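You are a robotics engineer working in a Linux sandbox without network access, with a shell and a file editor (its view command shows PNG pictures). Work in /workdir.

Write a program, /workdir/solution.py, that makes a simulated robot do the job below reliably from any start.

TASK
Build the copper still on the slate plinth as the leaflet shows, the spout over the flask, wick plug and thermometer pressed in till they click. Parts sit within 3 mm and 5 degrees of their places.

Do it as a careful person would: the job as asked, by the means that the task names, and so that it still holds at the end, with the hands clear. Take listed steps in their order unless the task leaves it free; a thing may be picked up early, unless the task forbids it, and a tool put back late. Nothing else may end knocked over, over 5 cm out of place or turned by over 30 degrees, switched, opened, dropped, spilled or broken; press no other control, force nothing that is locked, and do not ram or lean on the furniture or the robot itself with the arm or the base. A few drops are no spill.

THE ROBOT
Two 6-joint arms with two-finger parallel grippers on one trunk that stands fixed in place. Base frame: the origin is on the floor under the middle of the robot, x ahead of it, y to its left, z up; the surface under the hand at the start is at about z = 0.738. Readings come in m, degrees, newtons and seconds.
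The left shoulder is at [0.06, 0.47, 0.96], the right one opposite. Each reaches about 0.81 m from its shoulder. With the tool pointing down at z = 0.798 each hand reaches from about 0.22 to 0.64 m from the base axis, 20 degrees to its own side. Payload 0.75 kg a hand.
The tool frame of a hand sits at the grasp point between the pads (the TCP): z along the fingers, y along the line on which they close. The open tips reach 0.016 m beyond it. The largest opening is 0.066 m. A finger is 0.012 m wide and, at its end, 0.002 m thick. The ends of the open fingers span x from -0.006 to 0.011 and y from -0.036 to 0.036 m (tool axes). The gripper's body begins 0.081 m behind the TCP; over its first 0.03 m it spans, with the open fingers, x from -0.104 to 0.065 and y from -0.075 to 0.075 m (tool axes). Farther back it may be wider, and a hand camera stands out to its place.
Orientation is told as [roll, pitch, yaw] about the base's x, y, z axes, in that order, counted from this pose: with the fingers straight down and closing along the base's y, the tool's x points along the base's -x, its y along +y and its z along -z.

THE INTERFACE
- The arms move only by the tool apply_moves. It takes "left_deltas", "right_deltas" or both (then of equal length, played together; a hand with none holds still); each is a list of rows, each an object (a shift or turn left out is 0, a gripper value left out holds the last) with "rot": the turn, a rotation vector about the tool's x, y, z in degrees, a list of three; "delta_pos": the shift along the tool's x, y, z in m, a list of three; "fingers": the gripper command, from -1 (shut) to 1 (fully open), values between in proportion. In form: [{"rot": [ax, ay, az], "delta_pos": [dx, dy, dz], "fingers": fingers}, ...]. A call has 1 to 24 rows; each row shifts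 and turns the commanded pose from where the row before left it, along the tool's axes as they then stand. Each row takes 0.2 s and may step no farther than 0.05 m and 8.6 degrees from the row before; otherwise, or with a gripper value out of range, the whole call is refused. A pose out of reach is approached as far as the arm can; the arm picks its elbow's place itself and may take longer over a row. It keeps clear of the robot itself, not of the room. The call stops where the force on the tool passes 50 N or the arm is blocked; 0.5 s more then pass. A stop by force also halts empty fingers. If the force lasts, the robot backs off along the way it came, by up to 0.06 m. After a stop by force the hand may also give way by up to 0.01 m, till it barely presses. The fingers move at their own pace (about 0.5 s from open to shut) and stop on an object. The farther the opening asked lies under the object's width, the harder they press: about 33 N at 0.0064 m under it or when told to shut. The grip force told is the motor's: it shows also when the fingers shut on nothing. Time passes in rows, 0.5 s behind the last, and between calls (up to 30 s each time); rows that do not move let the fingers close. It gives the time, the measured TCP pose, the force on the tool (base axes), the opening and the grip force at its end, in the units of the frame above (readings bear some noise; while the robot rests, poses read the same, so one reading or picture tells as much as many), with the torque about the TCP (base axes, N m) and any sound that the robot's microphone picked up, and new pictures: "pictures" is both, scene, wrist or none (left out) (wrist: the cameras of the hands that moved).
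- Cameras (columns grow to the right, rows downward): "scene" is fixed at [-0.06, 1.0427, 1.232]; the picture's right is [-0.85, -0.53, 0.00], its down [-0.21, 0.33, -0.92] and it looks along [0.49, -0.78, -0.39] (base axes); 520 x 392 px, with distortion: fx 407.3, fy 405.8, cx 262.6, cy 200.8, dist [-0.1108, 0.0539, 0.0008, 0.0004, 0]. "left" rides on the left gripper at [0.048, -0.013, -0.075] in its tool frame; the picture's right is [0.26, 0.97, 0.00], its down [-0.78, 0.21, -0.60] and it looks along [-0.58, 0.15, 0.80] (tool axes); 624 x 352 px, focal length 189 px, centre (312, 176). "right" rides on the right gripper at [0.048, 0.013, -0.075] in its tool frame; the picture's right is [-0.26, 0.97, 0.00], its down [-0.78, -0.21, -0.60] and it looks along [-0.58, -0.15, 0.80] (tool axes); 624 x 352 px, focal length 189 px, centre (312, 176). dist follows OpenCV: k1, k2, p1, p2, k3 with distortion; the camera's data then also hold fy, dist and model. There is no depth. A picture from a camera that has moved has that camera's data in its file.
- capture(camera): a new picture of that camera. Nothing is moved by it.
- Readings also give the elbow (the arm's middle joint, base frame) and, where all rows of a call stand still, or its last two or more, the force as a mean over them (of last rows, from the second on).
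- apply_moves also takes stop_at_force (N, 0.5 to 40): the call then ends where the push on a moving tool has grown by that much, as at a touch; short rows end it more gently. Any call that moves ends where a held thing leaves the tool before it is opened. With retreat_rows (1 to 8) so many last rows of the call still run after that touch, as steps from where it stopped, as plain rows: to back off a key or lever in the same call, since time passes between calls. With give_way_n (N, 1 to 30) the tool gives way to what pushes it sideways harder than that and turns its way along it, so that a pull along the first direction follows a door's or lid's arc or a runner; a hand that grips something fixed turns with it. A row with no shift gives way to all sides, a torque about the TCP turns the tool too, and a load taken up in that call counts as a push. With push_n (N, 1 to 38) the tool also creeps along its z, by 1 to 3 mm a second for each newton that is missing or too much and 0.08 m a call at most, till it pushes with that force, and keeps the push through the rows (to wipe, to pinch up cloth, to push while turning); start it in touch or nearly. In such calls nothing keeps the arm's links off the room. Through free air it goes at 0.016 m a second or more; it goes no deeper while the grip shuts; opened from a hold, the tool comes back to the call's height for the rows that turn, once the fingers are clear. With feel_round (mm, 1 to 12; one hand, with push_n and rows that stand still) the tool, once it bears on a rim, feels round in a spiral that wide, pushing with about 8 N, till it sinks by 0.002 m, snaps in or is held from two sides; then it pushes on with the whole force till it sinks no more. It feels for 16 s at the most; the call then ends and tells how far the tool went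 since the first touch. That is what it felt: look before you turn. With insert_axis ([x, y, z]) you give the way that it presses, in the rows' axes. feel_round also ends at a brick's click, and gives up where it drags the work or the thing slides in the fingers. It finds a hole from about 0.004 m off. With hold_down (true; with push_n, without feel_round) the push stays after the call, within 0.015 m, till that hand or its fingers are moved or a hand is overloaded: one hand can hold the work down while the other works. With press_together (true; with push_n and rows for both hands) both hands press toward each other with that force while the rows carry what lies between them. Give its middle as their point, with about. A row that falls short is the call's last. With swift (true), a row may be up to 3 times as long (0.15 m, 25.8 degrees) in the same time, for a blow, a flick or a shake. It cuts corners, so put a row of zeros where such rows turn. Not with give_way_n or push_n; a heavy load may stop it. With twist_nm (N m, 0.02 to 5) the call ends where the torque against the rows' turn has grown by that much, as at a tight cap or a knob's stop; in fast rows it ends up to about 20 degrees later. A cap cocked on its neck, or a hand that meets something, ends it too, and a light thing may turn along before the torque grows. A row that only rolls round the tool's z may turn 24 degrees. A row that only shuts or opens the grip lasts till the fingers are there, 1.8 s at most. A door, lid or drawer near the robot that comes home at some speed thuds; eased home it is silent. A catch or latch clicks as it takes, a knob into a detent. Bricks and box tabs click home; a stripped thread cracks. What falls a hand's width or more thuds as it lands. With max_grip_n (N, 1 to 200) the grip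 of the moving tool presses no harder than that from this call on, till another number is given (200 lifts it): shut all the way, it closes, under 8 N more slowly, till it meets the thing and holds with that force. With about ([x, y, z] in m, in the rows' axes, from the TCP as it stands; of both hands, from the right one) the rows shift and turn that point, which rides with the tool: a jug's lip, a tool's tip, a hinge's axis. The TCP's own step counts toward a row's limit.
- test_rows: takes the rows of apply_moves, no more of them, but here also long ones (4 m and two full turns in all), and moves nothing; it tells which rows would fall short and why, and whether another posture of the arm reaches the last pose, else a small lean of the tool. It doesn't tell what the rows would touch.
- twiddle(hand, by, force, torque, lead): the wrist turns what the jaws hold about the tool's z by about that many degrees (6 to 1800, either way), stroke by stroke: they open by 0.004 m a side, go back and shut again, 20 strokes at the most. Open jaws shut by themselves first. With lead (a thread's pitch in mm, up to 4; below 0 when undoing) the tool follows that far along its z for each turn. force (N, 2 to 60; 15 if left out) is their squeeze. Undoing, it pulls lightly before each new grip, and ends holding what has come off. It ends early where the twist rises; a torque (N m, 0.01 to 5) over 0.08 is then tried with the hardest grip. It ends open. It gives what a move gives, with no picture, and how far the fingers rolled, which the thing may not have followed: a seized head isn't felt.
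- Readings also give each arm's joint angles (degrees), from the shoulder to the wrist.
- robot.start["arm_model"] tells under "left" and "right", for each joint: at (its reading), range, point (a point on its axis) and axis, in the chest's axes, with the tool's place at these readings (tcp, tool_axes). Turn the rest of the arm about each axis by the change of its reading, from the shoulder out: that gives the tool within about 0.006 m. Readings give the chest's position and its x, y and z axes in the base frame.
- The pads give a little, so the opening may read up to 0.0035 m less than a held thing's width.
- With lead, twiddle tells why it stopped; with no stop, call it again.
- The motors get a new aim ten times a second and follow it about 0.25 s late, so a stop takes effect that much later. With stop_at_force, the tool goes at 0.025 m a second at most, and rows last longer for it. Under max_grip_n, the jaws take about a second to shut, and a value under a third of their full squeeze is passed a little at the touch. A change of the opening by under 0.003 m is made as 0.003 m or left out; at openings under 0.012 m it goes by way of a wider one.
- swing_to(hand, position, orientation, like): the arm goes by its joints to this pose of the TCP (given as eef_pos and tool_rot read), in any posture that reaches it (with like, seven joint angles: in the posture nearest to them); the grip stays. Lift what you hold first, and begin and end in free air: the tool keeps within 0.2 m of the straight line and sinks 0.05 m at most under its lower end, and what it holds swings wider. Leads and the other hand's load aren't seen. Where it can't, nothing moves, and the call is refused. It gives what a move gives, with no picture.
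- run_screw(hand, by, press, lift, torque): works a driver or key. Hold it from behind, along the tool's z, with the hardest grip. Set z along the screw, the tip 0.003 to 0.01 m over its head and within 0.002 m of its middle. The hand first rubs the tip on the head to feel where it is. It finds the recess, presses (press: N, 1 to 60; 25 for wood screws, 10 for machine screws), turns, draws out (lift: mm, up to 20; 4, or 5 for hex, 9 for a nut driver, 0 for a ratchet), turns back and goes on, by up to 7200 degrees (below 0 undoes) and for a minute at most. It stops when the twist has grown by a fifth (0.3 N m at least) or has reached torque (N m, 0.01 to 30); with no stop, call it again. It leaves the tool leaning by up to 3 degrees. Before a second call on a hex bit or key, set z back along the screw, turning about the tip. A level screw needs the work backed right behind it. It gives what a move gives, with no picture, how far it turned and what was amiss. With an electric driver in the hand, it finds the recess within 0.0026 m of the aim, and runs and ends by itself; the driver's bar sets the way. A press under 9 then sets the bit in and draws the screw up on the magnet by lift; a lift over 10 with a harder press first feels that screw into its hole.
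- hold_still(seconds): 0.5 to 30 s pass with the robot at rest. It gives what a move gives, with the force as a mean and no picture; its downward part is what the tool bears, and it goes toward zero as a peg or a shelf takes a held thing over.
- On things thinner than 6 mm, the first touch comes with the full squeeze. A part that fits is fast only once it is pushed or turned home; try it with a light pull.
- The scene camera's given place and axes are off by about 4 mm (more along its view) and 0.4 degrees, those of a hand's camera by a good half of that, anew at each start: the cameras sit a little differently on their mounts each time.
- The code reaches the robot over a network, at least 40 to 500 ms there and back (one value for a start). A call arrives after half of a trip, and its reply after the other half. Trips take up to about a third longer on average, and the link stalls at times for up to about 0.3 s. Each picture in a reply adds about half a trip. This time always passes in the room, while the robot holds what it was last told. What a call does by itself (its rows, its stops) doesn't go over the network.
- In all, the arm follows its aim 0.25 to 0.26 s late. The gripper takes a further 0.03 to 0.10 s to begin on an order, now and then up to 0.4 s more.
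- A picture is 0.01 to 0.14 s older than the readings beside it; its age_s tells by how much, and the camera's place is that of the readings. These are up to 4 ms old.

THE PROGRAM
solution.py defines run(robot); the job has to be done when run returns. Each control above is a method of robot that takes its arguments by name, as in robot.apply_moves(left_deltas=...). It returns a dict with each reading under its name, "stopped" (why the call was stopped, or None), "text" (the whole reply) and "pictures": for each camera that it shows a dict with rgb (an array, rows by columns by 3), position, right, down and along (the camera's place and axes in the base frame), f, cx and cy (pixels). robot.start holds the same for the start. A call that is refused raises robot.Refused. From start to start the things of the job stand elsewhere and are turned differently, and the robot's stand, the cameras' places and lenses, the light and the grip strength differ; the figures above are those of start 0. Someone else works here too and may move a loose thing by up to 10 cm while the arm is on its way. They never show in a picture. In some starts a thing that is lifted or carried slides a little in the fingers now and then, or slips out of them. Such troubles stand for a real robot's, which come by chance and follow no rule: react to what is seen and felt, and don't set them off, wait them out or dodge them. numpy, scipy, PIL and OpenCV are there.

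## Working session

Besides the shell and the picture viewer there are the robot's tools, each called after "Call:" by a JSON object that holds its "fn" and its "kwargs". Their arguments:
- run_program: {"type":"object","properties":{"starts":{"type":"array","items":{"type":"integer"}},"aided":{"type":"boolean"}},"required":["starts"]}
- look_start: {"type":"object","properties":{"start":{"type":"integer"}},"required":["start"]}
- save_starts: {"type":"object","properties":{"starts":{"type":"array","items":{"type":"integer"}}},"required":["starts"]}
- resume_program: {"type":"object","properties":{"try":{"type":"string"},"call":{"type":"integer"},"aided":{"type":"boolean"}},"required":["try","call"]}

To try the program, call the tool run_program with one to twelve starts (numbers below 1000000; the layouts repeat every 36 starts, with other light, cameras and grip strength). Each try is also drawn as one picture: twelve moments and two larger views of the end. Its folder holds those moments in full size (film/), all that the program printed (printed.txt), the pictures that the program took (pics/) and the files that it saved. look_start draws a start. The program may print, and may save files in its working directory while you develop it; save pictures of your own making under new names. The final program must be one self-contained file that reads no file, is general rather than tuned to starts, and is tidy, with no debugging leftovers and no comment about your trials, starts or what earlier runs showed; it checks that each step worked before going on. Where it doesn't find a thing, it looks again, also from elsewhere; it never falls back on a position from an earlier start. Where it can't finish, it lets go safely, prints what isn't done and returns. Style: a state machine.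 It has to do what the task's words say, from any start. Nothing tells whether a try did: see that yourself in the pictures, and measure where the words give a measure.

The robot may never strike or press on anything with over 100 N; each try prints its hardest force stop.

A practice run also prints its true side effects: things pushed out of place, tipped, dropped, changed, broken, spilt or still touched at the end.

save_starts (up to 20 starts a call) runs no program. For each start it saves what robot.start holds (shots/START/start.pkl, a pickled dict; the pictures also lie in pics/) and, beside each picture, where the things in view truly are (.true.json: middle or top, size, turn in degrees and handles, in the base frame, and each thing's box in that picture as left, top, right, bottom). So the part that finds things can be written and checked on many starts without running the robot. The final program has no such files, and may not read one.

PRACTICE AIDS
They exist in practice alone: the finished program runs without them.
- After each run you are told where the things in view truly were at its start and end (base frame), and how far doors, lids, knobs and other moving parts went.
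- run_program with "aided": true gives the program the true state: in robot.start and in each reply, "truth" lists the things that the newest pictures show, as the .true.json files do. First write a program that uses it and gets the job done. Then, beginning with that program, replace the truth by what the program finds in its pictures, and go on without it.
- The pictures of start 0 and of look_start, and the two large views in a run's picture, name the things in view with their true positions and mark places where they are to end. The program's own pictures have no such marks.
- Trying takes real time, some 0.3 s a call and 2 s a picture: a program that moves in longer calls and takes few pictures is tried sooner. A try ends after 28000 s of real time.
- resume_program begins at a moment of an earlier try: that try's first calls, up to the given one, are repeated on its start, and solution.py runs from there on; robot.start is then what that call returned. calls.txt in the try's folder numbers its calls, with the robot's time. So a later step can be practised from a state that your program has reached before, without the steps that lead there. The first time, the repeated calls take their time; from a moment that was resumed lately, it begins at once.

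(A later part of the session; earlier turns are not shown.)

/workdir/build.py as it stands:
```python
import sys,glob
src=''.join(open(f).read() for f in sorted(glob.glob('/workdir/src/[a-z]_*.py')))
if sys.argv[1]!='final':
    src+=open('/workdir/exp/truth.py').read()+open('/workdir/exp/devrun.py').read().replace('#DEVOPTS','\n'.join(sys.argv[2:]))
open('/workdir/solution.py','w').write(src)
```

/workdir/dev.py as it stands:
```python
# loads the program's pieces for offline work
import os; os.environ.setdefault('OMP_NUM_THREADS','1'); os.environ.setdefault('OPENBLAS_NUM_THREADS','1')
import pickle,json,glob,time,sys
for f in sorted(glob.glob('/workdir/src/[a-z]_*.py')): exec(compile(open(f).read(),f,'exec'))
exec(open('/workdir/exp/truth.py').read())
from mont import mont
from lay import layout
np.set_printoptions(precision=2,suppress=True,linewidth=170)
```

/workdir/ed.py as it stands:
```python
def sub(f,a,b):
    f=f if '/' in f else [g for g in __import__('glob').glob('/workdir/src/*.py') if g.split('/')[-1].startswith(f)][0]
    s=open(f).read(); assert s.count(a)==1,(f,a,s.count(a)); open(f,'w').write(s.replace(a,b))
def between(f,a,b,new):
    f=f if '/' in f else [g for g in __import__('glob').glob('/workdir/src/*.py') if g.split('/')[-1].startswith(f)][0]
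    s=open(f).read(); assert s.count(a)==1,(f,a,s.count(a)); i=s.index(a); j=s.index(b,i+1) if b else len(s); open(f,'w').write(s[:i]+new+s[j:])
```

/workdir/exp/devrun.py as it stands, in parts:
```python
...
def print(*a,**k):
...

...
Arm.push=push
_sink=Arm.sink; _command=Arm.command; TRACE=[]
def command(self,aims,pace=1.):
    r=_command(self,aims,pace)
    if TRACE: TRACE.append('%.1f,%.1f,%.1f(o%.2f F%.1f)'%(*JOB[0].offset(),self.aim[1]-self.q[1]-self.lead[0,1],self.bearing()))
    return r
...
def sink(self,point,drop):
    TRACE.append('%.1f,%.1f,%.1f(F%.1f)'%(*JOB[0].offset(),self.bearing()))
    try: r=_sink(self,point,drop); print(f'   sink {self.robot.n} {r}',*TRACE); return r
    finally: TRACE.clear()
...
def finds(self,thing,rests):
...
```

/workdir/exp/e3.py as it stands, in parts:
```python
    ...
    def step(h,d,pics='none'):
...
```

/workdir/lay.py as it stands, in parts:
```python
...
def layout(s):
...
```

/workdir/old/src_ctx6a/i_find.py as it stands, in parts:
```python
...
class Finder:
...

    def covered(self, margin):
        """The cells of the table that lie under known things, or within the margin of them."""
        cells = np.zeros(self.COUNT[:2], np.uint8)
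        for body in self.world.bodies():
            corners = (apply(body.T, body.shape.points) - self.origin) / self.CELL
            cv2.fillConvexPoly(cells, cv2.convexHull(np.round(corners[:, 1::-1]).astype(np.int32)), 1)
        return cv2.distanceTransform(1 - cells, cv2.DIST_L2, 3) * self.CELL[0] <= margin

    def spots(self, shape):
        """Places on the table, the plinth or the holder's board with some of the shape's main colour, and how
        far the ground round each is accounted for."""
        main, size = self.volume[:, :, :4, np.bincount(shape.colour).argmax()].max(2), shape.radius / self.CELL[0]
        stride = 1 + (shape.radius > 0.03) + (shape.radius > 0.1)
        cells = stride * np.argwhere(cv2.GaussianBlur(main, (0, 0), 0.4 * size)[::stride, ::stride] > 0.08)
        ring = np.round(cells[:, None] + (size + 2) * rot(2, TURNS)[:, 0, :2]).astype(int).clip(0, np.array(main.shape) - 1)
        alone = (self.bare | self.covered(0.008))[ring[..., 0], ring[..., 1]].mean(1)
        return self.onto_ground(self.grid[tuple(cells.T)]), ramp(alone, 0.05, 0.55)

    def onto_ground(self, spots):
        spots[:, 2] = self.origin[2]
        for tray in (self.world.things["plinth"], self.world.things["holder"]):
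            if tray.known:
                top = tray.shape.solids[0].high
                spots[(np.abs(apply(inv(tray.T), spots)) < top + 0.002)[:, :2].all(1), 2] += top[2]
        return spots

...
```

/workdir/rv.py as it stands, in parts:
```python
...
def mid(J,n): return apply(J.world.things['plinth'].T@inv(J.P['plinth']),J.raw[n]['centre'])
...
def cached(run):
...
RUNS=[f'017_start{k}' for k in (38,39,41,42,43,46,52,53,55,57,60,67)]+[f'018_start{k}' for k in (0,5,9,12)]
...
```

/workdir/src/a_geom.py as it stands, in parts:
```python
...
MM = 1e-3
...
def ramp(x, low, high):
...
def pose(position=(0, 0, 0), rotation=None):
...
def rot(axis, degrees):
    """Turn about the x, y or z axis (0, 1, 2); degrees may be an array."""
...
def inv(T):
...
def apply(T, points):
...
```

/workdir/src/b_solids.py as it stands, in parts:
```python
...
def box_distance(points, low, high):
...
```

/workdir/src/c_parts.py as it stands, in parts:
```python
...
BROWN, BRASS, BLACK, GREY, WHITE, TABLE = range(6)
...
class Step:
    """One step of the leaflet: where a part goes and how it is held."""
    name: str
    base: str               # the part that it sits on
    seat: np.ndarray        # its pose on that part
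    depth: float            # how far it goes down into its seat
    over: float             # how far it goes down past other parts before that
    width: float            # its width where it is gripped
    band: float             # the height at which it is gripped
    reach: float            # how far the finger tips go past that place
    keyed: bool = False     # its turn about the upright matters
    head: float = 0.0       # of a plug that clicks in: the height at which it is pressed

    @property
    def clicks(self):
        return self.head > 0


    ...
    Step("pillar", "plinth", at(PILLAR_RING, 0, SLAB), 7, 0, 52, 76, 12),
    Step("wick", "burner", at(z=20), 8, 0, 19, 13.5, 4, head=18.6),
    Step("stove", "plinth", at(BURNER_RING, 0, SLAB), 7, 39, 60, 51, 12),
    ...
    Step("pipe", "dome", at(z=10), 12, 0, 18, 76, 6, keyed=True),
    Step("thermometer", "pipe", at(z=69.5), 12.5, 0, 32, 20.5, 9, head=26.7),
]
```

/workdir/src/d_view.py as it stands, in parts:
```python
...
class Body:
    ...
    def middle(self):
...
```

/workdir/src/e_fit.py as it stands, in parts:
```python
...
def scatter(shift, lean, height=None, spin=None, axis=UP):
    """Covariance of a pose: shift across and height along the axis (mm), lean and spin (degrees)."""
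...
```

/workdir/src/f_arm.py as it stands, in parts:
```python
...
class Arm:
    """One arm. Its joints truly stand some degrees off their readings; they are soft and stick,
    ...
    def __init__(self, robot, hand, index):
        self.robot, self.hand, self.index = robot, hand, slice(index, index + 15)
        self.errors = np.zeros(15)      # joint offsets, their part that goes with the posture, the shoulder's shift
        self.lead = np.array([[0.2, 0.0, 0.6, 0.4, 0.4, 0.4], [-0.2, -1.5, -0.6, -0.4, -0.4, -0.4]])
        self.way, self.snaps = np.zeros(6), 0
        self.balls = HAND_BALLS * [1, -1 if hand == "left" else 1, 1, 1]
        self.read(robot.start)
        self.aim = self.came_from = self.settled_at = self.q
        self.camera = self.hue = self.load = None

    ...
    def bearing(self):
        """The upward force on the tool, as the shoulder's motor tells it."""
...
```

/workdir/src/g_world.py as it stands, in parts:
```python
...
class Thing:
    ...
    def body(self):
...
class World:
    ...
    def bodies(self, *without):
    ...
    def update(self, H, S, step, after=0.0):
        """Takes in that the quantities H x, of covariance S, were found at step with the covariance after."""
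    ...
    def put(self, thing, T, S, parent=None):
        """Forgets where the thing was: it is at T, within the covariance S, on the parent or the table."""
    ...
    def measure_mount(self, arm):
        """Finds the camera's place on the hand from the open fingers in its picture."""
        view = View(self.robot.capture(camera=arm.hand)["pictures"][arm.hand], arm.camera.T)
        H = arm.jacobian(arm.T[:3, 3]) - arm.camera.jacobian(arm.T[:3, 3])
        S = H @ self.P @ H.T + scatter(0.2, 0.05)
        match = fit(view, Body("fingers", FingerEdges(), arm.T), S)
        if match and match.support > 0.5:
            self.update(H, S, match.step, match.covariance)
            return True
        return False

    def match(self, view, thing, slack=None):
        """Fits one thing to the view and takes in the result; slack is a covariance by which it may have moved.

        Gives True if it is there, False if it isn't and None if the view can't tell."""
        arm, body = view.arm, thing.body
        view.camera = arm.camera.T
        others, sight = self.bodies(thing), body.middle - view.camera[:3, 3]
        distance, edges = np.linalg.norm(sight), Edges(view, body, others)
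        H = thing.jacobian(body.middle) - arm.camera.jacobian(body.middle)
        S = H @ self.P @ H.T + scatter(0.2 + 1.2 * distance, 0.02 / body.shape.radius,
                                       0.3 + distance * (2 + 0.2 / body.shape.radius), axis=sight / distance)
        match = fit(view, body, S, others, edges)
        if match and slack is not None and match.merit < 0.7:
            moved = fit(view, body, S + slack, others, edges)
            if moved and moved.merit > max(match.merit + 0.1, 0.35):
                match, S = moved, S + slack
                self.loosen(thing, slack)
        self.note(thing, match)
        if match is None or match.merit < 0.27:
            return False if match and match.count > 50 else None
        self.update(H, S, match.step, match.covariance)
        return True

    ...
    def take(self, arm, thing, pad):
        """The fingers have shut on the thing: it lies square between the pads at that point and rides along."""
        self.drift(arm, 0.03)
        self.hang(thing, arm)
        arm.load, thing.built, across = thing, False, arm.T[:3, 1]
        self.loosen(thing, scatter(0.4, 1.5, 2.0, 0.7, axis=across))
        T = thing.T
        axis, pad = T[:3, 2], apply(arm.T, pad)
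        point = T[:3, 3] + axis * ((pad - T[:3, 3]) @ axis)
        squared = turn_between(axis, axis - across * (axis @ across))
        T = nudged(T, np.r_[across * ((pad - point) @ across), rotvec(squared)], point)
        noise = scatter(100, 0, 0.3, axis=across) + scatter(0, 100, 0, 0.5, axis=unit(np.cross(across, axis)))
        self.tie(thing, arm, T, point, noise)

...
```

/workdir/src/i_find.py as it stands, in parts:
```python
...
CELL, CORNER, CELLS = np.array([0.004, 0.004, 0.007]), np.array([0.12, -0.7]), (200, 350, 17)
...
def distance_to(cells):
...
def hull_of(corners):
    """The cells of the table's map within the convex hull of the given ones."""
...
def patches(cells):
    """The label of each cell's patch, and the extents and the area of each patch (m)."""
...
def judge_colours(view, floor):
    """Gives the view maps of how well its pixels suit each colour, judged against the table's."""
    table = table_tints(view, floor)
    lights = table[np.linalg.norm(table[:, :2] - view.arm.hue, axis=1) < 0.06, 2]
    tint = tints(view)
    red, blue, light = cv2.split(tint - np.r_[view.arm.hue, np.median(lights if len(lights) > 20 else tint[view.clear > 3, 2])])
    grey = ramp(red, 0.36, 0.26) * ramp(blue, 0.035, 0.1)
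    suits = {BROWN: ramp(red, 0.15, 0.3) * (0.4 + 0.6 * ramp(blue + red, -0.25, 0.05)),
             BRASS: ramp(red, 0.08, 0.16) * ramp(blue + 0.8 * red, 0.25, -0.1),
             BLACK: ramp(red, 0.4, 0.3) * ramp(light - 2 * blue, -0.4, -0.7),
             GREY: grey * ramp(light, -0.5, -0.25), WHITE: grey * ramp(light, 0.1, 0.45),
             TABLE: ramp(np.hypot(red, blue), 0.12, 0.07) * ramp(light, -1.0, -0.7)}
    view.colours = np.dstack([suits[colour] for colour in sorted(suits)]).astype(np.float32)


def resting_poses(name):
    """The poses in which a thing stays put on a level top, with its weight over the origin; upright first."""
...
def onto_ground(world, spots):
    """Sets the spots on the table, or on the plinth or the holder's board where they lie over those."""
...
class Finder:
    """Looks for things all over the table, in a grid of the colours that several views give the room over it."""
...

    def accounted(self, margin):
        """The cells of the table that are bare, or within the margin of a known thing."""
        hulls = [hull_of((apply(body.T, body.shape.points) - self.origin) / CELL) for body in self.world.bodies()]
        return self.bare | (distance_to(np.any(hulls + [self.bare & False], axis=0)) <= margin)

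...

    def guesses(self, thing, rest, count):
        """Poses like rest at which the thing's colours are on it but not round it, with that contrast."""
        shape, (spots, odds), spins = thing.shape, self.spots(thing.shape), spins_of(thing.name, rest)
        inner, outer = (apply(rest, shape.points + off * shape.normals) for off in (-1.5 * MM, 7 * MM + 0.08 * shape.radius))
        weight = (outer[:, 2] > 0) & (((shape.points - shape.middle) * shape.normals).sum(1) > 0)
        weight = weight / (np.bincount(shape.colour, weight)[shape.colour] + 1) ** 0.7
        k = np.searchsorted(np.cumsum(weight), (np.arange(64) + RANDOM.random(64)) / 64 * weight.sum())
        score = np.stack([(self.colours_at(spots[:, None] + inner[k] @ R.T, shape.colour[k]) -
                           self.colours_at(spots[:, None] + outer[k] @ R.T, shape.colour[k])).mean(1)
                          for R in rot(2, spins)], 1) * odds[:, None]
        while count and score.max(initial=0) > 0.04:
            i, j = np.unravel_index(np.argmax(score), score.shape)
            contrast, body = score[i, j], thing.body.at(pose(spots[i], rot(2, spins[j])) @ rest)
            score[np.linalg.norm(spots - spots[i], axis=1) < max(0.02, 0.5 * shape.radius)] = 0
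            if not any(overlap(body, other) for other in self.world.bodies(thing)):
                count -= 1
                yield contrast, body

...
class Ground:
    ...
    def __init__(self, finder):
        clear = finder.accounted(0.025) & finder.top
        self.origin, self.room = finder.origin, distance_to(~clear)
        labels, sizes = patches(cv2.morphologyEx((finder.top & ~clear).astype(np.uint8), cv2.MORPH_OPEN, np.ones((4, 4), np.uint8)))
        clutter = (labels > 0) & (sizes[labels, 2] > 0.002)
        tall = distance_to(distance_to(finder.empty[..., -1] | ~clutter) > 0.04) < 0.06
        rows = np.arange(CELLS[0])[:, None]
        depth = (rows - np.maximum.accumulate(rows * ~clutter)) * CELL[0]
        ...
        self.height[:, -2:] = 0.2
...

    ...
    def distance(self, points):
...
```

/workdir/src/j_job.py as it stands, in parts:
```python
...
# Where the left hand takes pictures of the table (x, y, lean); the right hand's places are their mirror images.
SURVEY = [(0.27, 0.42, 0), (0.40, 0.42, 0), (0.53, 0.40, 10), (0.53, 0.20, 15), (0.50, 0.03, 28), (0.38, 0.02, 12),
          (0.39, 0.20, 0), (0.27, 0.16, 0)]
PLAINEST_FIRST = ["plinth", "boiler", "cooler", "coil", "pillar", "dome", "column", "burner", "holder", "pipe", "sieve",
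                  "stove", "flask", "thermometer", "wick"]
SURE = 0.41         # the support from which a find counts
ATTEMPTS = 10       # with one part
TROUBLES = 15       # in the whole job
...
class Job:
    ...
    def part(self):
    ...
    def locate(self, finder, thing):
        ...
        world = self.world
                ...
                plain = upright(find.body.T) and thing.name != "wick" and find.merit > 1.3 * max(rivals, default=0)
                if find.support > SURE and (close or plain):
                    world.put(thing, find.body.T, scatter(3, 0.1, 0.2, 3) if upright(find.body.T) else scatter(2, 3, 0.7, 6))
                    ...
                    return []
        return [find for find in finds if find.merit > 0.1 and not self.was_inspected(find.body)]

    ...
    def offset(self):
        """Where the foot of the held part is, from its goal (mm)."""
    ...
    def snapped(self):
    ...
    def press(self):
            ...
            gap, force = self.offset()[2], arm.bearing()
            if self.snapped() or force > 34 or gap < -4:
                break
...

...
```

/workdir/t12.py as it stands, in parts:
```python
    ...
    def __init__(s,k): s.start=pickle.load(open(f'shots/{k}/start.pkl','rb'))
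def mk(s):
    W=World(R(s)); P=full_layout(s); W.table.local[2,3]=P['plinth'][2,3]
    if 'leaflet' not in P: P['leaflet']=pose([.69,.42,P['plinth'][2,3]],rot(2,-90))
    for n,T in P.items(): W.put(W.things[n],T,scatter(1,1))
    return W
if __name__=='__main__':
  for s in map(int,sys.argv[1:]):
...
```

View /workdir/v/o.png

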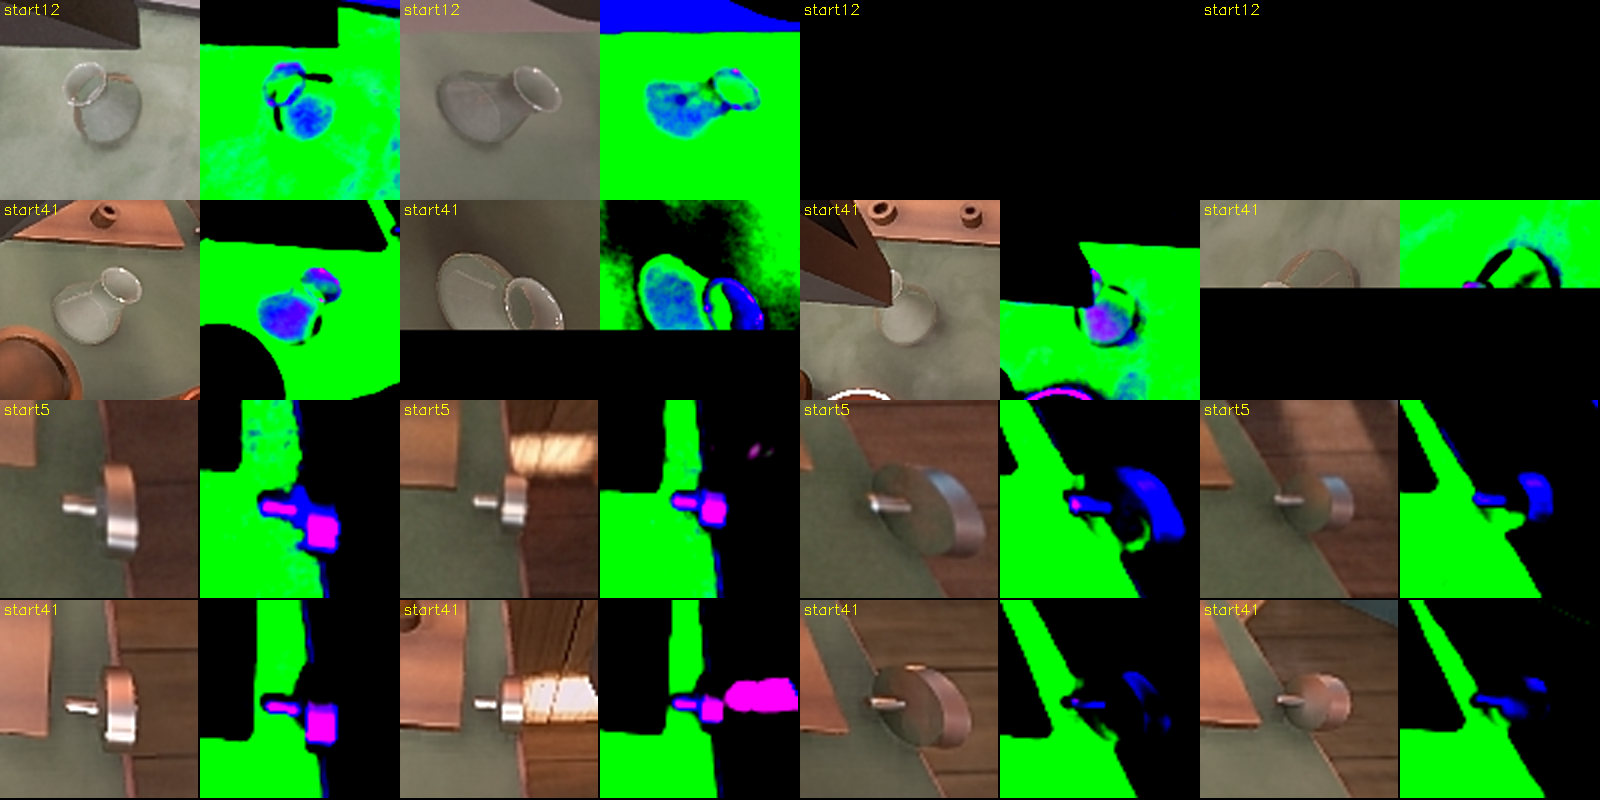

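```bash
cd /workdir && cat > /tmp/e.py <<'EOF'
from ed import *
sub('i','''TABLE: ramp(np.hypot(red, blue), 0.12, 0.07) * ramp(light, -1.0, -0.7)}''','''TABLE: ramp(np.hypot(red, blue), 0.12, 0.07) * ramp(light, -1.0, -0.7) * (1 - grey ** 2)}''')
between('i','    def accounted(self','    def guesses(','''    def covered(self, margin):
        """The cells of the table within the margin of a known thing."""
        hulls = [hull_of((apply(body.T, body.shape.points) - self.origin) / CELL) for body in self.world.bodies()]
        return distance_to(np.any(hulls + [self.bare & False], axis=0)) <= margin

    def spots(self, shape):
        """Places that have some of the shape's main colour, and how well what is round them suits a loose thing."""
        colour, size, plinth = np.bincount(shape.colour).argmax(), shape.radius, self.world.things["plinth"]
        main, covered = self.colours[:, :, :5, colour].max(2), self.covered(0.008)
        wide = distance_to(distance_to(self.bare | covered) > size + 0.02) < size + 0.012
        likely = (cv2.GaussianBlur(main, (0, 0), 0.4 * size / CELL[0]) > 0.04) & ~wide & (distance_to(self.top) < 0.03)
        odds = np.ones(CELLS[:2])
        if size < 0.02:
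            labels, sizes = patches(self.top & ~self.bare & ~covered)
            odds[distance_to((labels > 0) & (sizes[labels, :2].max(-1) > 3 * size + 0.04)) < 0.008] = 0.45
        if colour == GREY and size < 0.05:
            odds -= 0.8 * ramp(cv2.GaussianBlur(main * ~covered, (0, 0), 0.05 / CELL[0]), 0.12, 0.35)
        stride = 1 + (size > 0.03) + (size > 0.1)
        cells = stride * np.argwhere(likely[::stride, ::stride, None])
        spots, odds = onto_ground(self.world, self.origin + cells * CELL), odds[cells[:, 0], cells[:, 1]]
        if plinth.known:
            odds[plinth.shape.distance(apply(inv(plinth.T), spots), -1.0) < 0.005] *= 0.6
        return spots, odds

''')
sub('i','clear = finder.accounted(0.025) & finder.top','clear = (finder.bare | finder.covered(0.025)) & finder.top')
sub('j','''                if find.support > SURE and (close or plain):''','''                if find.support > SURE and (close or plain) or close and find.merit > 0.175:''')
sub('j','''          (0.39, 0.20, 0), (0.27, 0.16, 0)]''','''          (0.39, 0.20, 0), (0.27, 0.04, 6), (0.26, 0.17, 0), (0.26, 0.30, 0)]''')
sub('j','[(0.27, 0.42, 0), (0.40','[(0.26, 0.44, 0), (0.40')
sub('j','force > 34 or gap < -4','force > 28 or gap < -4')
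EOF
PYTHONPATH=. python /tmp/e.py; cat > d13.py <<'EOF'
from rv import *
for run in RUNS[int(sys.argv[1])::2]:
    J=cached(run); W=J.world; o=[]; miss=[n for n,t in W.things.items() if not t.known]
    bad=[n for n,t in W.things.items() if t.known and n in J.raw and np.linalg.norm(t.body.middle-mid(J,n))>.015]
    for n in ('flask','thermometer','wick'): W.things[n].known=False
    F=Finder(W,J.views)
    for n in ('flask','thermometer','wick'):
        R=F.finds(W.things[n],resting_poses(n)[:1 if n=='flask' else None])
        o.append(n[:4]+' '+' '.join(('*' if np.linalg.norm(r.body.middle-mid(J,n))<.015 else '')+f'{r.contrast*100:.0f},{r.support*100:.0f}' for r in R[:3]))
    print(run[4:],'|'.join(o),miss,'BAD' if bad else '',*bad,flush=True)
EOF
cat > par2.sh <<'EOF'
#!/bin/bash
(python $1 0 ${@:2} > o1.txt 2>&1 &  python $1 1 ${@:2} > o2.txt 2>&1; wait); cat o1.txt o2.txt
EOF
chmod +x par2.sh; rm cache/*; time ./par2.sh d13.py
```

```text
start38 flas *36,30 25,19 14,17|ther *45,52 25,23 43,15|wick *37,26 15,33 19,18 ['flask', 'wick'] 
start41 flas *15,55 17,16 14,13|ther *26,22 26,22 28,17|wick *47,31 23,21 21,14 ['wick', 'thermometer'] 
start43 flas *39,40 16,15 22,13|ther *42,53 26,21 18,15|wick *46,33 19,34 16,30 ['wick'] 
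start52 flas *32,56 22,13 19,9|ther *40,52 50,20 18,9|wick 24,41 *51,27 18,32 ['wick'] 
start55 flas *41,23 29,13 10,12|ther *38,44 33,17 22,20|wick *44,32 17,29 22,16 ['flask', 'wick'] 
start60 flas *64,38 24,15 15,13|ther *44,48 42,14 20,17|wick *37,27 20,19 24,16 ['flask', 'wick'] 
start0 flas *55,40 23,12 17,13|ther *48,45 45,15 23,19|wick *43,25 18,22 19,19 ['flask', 'wick'] 
start9 flas *48,48 24,13 13,11|ther *41,50 32,16 25,16|wick *38,30 14,31 17,24 ['wick'] 
start39 flas *47,37 26,18 30,13|ther *35,37 44,22 39,15|wick 27,25 15,27 29,18 ['holder', 'flask', 'wick', 'sieve', 'pipe', 'thermometer'] 
start42 flas *42,54 21,13 14,12|ther *46,52 38,13 25,10|wick *63,39 18,35 20,20 ['wick'] 
start46 flas *45,48 33,18 13,11|ther *38,54 49,18 23,21|wick *52,39 23,16 22,14 ['wick'] 
start53 flas *52,47 12,10 14,8|ther *26,33 50,24 25,29|wick *32,29 17,36 19,20 ['holder', 'wick', 'cooler', 'coil', 'pipe', 'thermometer'] 
start57 flas *42,35 36,17 13,11|ther *40,51 34,17 10,9|wick *44,28 15,34 23,20 ['flask', 'wick'] 
start67 flas *52,55 24,16 15,13|ther *56,51 43,17 27,10|wick *48,45 28,17 16,17 ['wick'] 
start5 flas *49,46 14,16 16,14|ther 33,20 *34,17 26,17|wick *47,31 18,33 20,19 ['wick', 'thermometer'] 
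start12 flas *14,38 28,13 15,13|ther *37,41 20,43 24,18|wick *55,24 17,25 19,19 ['flask', 'wick'] 
real	5m27.973s
user	10m44.313s
sys	0m4.049s
```

```bash
cd /workdir && cat > /tmp/e.py <<'EOF'
from ed import *
sub('j','''                if find.support > SURE and (close or plain) or close and find.merit > 0.175:''','''                if (close or plain) and (find.support > 0.41 or find.merit > (0.175 if close else 0.215)):''')
sub('j','''SURE = 0.41         # the support from which a find counts
''','')
sub('j','find.merit > 0.1 and','find.merit > 0.07 and')
EOF
PYTHONPATH=. python /tmp/e.py; grep -B14 -A3 "TROUBLE 177" runs/018_start0/dev.txt | cut -c1-200; grep -A32 "^press wick" runs/018_start12/dev.txt | cut -c1-260;  grep -B8 -A2 "STOPPED 53" runs/018_start0/dev.txt | cut -c1-200
```

```text
   settle 2x [0.  0.5 0.9] [-0.   0.2 -0.5]
   settle 2x [ 0.6 -0.5  0.6] [-0.2 -0.5 -0.1]
lift flask call 164 t=271 real=260
   look 166 r 0.1s flas(0.74,40,1) | err vs plin [ 1.4 -2.2  0.6] tilt 0.8/[1]
carry flask call 166 t=273 real=262
   travel r 1 -> [ 47.  55.  42.   9.  71. 144.] off [ 0.1  0.6 -1.1 -0.3  0.5  0.4]
   look 168 r 0.2s plin(0.65,431,3) flas(0.63,42,0) | err vs plin [-0.2 -0.3  1.3] tilt 0.2/[0]
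align flask call 168 t=277 real=267
   travel l 1 -> [-63.  26. 105.  61.  30. -32.] off [-0.2 -0.  -0.1 -0.3  0.1  0.2]
   look 171 l 0.1s plin(0.44,541,2) flas(0.44,64,6) | err vs plin [-0.4 -1.1  2. ] tilt 0.2/[0]
   settle 3x [-0.8  0.8  0.9] [ 0.4 -0.   0.4]
   look 176 r 0.1s plin(0.62,475,3) flas(0.79,70,7) | err vs plin [ 1.6  1.6 -6.1] tilt 5.8/[1]
   look 177 l 0.1s plin(0.42,465,1) flas(0.2,66,4) | err vs plin [ 1.6  1.6 -6.1] tilt 5.8/[1]
insert flask call 177 t=288 real=279
TROUBLE 177 insert the right arm has no straight way
recover flask call 177 t=288 real=279
put_aside flask call 177 t=288 real=279
   travel l 1 -> [  1. -45. 125.  -0.  70.   0.] off [ 0.6 -0.4  0.  -0.1 -0.1  0.2]
press wick call 413 t=661 real=574
   push 414 at [-0.3 -0.4  1.7] F 6.3 6.7
   push 415 at [-0.3 -0.3  1.3] F 9.5 9.8
   push 416 at [-0.1 -0.2  1. ] F 14.5 14.5
   push 417 at [-0.1 -0.   0.9] F 17.3 17.8
   push 418 at [-0.1 -0.   0.8] F 19.4 19.2
   push 419 at [-0.3 -0.2  0.7] F 20.0 19.1
   push 420 at [-0.2 -0.3  0.7] F 23.2 22.7
   push 421 at [-0.3 -0.2  0.6] F 26.0 25.7
   push 422 at [-0.3 -0.3  0.6] F 30.3 29.4
   push 423 at [-0.3 -0.3  0.5] F 30.4 30.0
   push 424 at [-0.3 -0.2  0.5] F 31.4 30.6
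   push 425 at [-0.4 -0.4  0.4] F 33.8 32.6
   push 426 at [-0.4 -0.6  0.4] F 36.8 36.1
release wick call 426 t=673 real=591
check wick call 429 t=678 real=597
   look 430 r 0.2s burn(0.57,174,2) wick(0.64,116,3) | err vs burn [ 0.7  0.4 -1.7] tilt 0.0/[1]
   look 431 l 0.1s burn(0.58,128,2) wick(0.58,78,2) | err vs burn [ 0.3  0.3 -1.5] tilt 0.0/[1]
   true seat [ 0.  0. 22.] model [ 0.  0. 20.] vs plinth [-1.3  1.   1.5] est [-1.1  0.2  1.3]
push_home wick call 431 t=678 real=598
   travel r 1 -> [ -2. -46. 126.   2.  69.  -2.] off [-1.6 -1.3  1.1  1.8 -0.6 -1.7]
   travel l 1 -> [-48.  49.  56.   0.  75.  48.] off [-0.3  1.5 -0.   0.1 -0.8  0.1]
   look 434 l 0.2s burn(0.5,202,3) wick(0.58,115,2) | err vs burn [ 0.3  0.3 -1.4] tilt 0.1/[1]
   settle 4x [-0.4 -0.2  0.8] [-0.6  0.5  0.1]
   settle 1x [-0.6  0.   0.2] [-0.3  0.5 -0.3]
  SOUND 444 ['heard: snap']
   sink 445 True -146.1,-535.3,292.0(F-0.6) -146.1,-535.3,292.0(o0.21 F7.2) -146.1,-535.3,292.0(o0.42 F3.4) -146.1,-535.3,292.0(o0.71 F6.4)
check wick call 448 t=704 real=616
   look 449 l 0.2s burn(0.48,178,3) wick(0.5,109,5) | err vs burn [1.3 0.5 0.5] tilt 0.1/[1]
   true seat [ 0.1 -1.  20. ] model [ 0.  0. 20.] vs plinth [-1.2 -0.  -0.5] est [-1.4  0.1  1.3]
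choose wick call 449 t=704 real=617
approach stove call 449 t=704 real=617 left final=True cost=2.3 q=[-31.  34.  92.   0.  54.  -1.]
   travel r 1 -> [ -2. -46. 125.   2.  69.  -1.] off [-1.9 -0.5  0.3  1.6 -0.5 -1.4]
   travel l 1 -> [-56.  28. 104.   1.  48.   4.] off [-0.8 -0.4  0.3  0.9 -0.1 -1.3]
   look 47 l 0.2s plin(0.45,774,1) burn(0.64,300,2) | err vs plin [-0.3 -0.6 -0.2] tilt 0.0/[0]
grasp burner call 47 t=103 real=129
   look 49 l 0.1s plin(0.45,705,4) burn(0.6,289,3) | err vs plin [-0.2 -0.6 -0.2] tilt 0.0/[0]
   settle 0x [-0.3  0.  -0.6] [-0.2  0.2  0.1]
   settle 1x [-0.8  0.5 -0.8] [-0.1  0.2 -0.2]
lift burner call 52 t=110 real=133
  STOPPED 53 stopped in row 6 (left hand): the held thing left the tool; the commanded pose is now the measured one []
TROUBLE 54 lift the left arm fell short (stopped in row 6 (left hand): the held thing left the tool; the commanded pose is now the measured one)
recover burner call 54 t=112 real=135
```

```bash
cd /workdir && cat > /tmp/e.py <<'EOF'
from ed import *
sub('g','''        if match and slack is not None and match.merit < 0.7:''','''        if match and slack is not None and match.merit < (arm.load_merit - 0.12 if thing is arm.load else 0.7):''')
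sub('g','''        self.update(H, S, match.step, match.covariance)
        return True

    def note''','''        self.update(H, S, match.step, match.covariance)
        if thing is arm.load:
            arm.load_merit = match.merit
        return True

    def note''')
sub('g','''        arm.load, thing.built, across = thing, False, arm.T[:3, 1]''','''        arm.load, arm.load_merit, thing.built, across = thing, 0.55, False, arm.T[:3, 1]''')
sub('f','''self.camera = self.hue = self.load = None''','''self.camera = self.hue = self.load = self.load_merit = None''')
sub('c','''the height at which it is pressed
''','''the height at which it is pressed
    press: float = 0.0      # and how hard it is pressed while it is held (N)
''')
sub('c','head=18.6)','head=18.6, press=11)'); sub('c','head=26.7)','head=26.7, press=32)')
sub('j','''            if self.snapped() or force > 28 or gap < -4:
                break
            if force > 14 and gap > max(start - 0.8, self.step.depth - 2.5):
                return self.retry
''','''            if force > 10 and gap > max(start - 0.8, self.step.depth - 2.5) and not self.snapped():
                return self.retry
            if self.snapped() or force > self.step.press or gap < -4:
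                break
''')
sub('/workdir/exp/devrun.py',"(*JOB[0].offset(),self.aim","(*OFF(self),self.aim")
sub('/workdir/exp/devrun.py',"(*JOB[0].offset(),self.bearing()","(*OFF(self),self.bearing()")
sub('/workdir/exp/devrun.py',"_sink=Arm.sink;","OFF=lambda a: JOB[0].offset() if a.load else (apply(a.T,[.0036,0,.016])-apply(JOB[0].part.T,[0,0,JOB[0].step.head*MM]))/MM\n_sink=Arm.sink;")
sub('/workdir/t12.py',"""    if 'leaflet' not in P: P['leaflet']=pose([.69,.42,P['plinth'][2,3]],rot(2,-90))
    for n,T in P.items(): W.put(W.things[n],T,scatter(1,1))
""","""    for n,T in P.items(): W.put(W.things[n],T,scatter(1,1))
    W.ground=FakeGround(s,W)
""")
sub('/workdir/t12.py',"def mk(s):","""class FakeGround:
    def __init__(s,k,W):
        s.L=layout(k); t=s.L.get('leaflet',dict(centre=[.69,.42,0],yaw=-90)); s.T=inv(pose([*t['centre'][:2],W.floor],rot(2,t['yaw']+90)))
        s.ymin=min(b.middle[1] for b in W.bodies())-.04; s.ymax=max(b.middle[1] for b in W.bodies())+.05; s.xmax=max(apply(b.T,b.shape.points)[:,0].max() for b in W.bodies())
        s.xmin=min(apply(b.T,b.shape.points)[:,0].min() for b in W.bodies())
    def distance(s,p): return box_distance(apply(s.T,p),np.array([-.1,-.24,0]),np.array([.1,.24,.28]))
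    def room_at(s,p): return np.min([s.distance(p),p[:,1]-s.ymin,s.ymax-p[:,1],p[:,0]-min(s.xmin,.21),max(s.xmax,.66)-p[:,0]],axis=0)
def mk(s):""")
EOF
PYTHONPATH=. python /tmp/e.py; python build.py dev; cat > pall.sh <<'EOF'
#!/bin/bash
(python $1 $(seq 0 17) > o1.txt 2>&1 &  python $1 $(seq 18 35) > o2.txt 2>&1; wait); cat o1.txt o2.txt
EOF
chmod +x pall.sh; time ./pall.sh t12.py | sed -E 's/ [a-z]{4}:[LR]-?[0-9]+\([0-3]\)( |$)/ /g; s/ [a-z]{4}:[LR]-?[0-9]+\([0-3]\)( |$)/ /g'
```

```text
0 wick:R46(6)L0(2) colu:L0(1) pipe:R70(9) ther:R-45(7)L0(1) 6s
1 burn:L12(4) wick:R-45(6) colu:L24(2) pipe:R24(2) 3s
2 burn:FAIL flas:FAIL pill:R46(4) wick:FAIL stov:FAIL boil:L46(4) siev:L46(4) dome:L-56(4) cool:FAIL coil:R77(9) 12s
3 burn:L-30(5)R24(2) flas:FAIL wick:R46(5) boil:L0(4)R12(1) colu:R46(6) dome:L0(4)R24(2) cool:R0(12)R63(8) coil:R-66(5) 16s
4 wick:FAIL colu:L0(1) pipe:R36(3) 5s
5 wick:R-88(8)R46(5) colu:L-30(2) cool:R-15(6) pipe:R-56(4) 4s
6 flas:FAIL pill:FAIL wick:L63(7) colu:L-30(2) cool:FAIL coil:FAIL pipe:R63(7) ther:R12(4)L-30(2) 14s
7 flas:R0(3)L0(1) wick:R100(9)R55(5) stov:FAIL boil:FAIL colu:FAIL cool:R-45(5) 8s
8 wick:R46(7)L12(2) colu:L-30(3) cool:R0(4) 4s
9 burn:L0(3)R12(1) wick:R84(8)R63(5) stov:L12(6)R12(3) boil:L46(4) colu:R46(4) cool:R-30(4) 5s
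10 wick:R-88(8)L-45(5) colu:L-15(2) cool:R-45(6) pipe:FAIL 4s
11 wick:R46(5) stov:L-30(4) dome:L-45(3) cool:R-15(4) 2s
12 wick:R-88(8)R46(5) siev:R46(4) coil:R24(1) 4s
13 wick:R46(6) stov:L-30(4) dome:L36(3) ther:R36(2) 4s
14 wick:R92(8)R55(5) stov:L-45(5) boil:L-45(4) dome:L46(4) ther:R0(1) 4s
15 burn:R-45(5) wick:R70(6) stov:FAIL boil:L-45(4) siev:L-45(4) colu:L55(4) dome:L-56(4) cool:R-30(4) pipe:R63(9) ther:R55(4) 4s
16 wick:FAIL stov:L12(6)R24(3) boil:L-56(5) colu:L55(5) dome:L63(5) cool:R-15(4) 4s
17 burn:R-45(6) wick:FAIL stov:L0(10)R-45(7) boil:FAIL siev:L-15(6)R46(4) colu:FAIL dome:L0(6)R-56(4) cool:R-30(4) pipe:R63(7) ther:R55(6) 8s
18 wick:R55(7)L12(2) colu:L-30(2) cool:R-15(4) 4s
19 flas:FAIL wick:FAIL stov:L0(5)R0(2) boil:L0(4)R12(1) colu:FAIL dome:L0(3)R12(1) cool:FAIL coil:R46(5) 14s
20 flas:FAIL wick:R46(5) stov:L0(5)R12(2) boil:FAIL colu:L46(4) dome:L-56(4) cool:R-45(6) 5s
21 burn:FAIL wick:FAIL stov:FAIL boil:L0(14)R63(12) siev:L0(13)R63(11) colu:R70(13) dome:L0(10)R77(8) cool:R-30(4) pipe:FAIL ther:R-45(10)R84(7) 13s
22 wick:FAIL colu:L-30(2) pipe:R-15(2) 4s
23 pill:R55(7)L0(1) wick:L70(6) colu:L-15(1) cool:R-30(4) pipe:R-56(4) ther:R55(5) 5s
24 wick:R-100(9)R-56(5) colu:L0(1) cool:R0(7)L24(4) 9s
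25 burn:FAIL wick:R77(7) stov:L-45(5) boil:L-45(4) dome:R46(4) ther:R-30(2) 4s
26 wick:FAIL stov:R36(4) dome:L-15(2) ther:R-30(2) 4s
27 wick:R55(6) colu:L36(3) pipe:R-15(2) 4s
28 burn:R-45(4) wick:R92(8)R46(5) stov:R-45(4) colu:L0(5)R-45(3) dome:L36(7)R46(4) cool:R-30(4) pipe:FAIL ther:R55(4) 5s
29 burn:L0(3)R12(1) wick:R46(5) stov:L0(5)R12(2) boil:R-45(4) dome:L0(4)R24(2) cool:R24(4) 5s
30 burn:FAIL flas:R46(5) wick:FAIL boil:L55(7) cool:R-15(4) 5s
31 wick:R-45(6)L0(1) colu:L0(1) cool:R-45(4) pipe:R70(11) ther:FAIL 6s
32 burn:FAIL wick:FAIL stov:FAIL boil:L0(7)R-56(5) siev:R55(4) colu:R55(5) dome:L0(6)R-56(4) cool:R-30(4) pipe:R55(5) ther:R-45(7)R63(3) 8s
33 wick:R115(9)L46(5) colu:L36(3) cool:R-15(4) 4s
34 wick:R55(6) siev:FAIL cool:R-15(4) 3s
35 wick:R92(8)L-56(5) siev:R46(6)L0(1) coil:R-30(2) ther:R46(4) 5s
real	1m51.474s
user	3m16.847s
sys	0m19.347s
```

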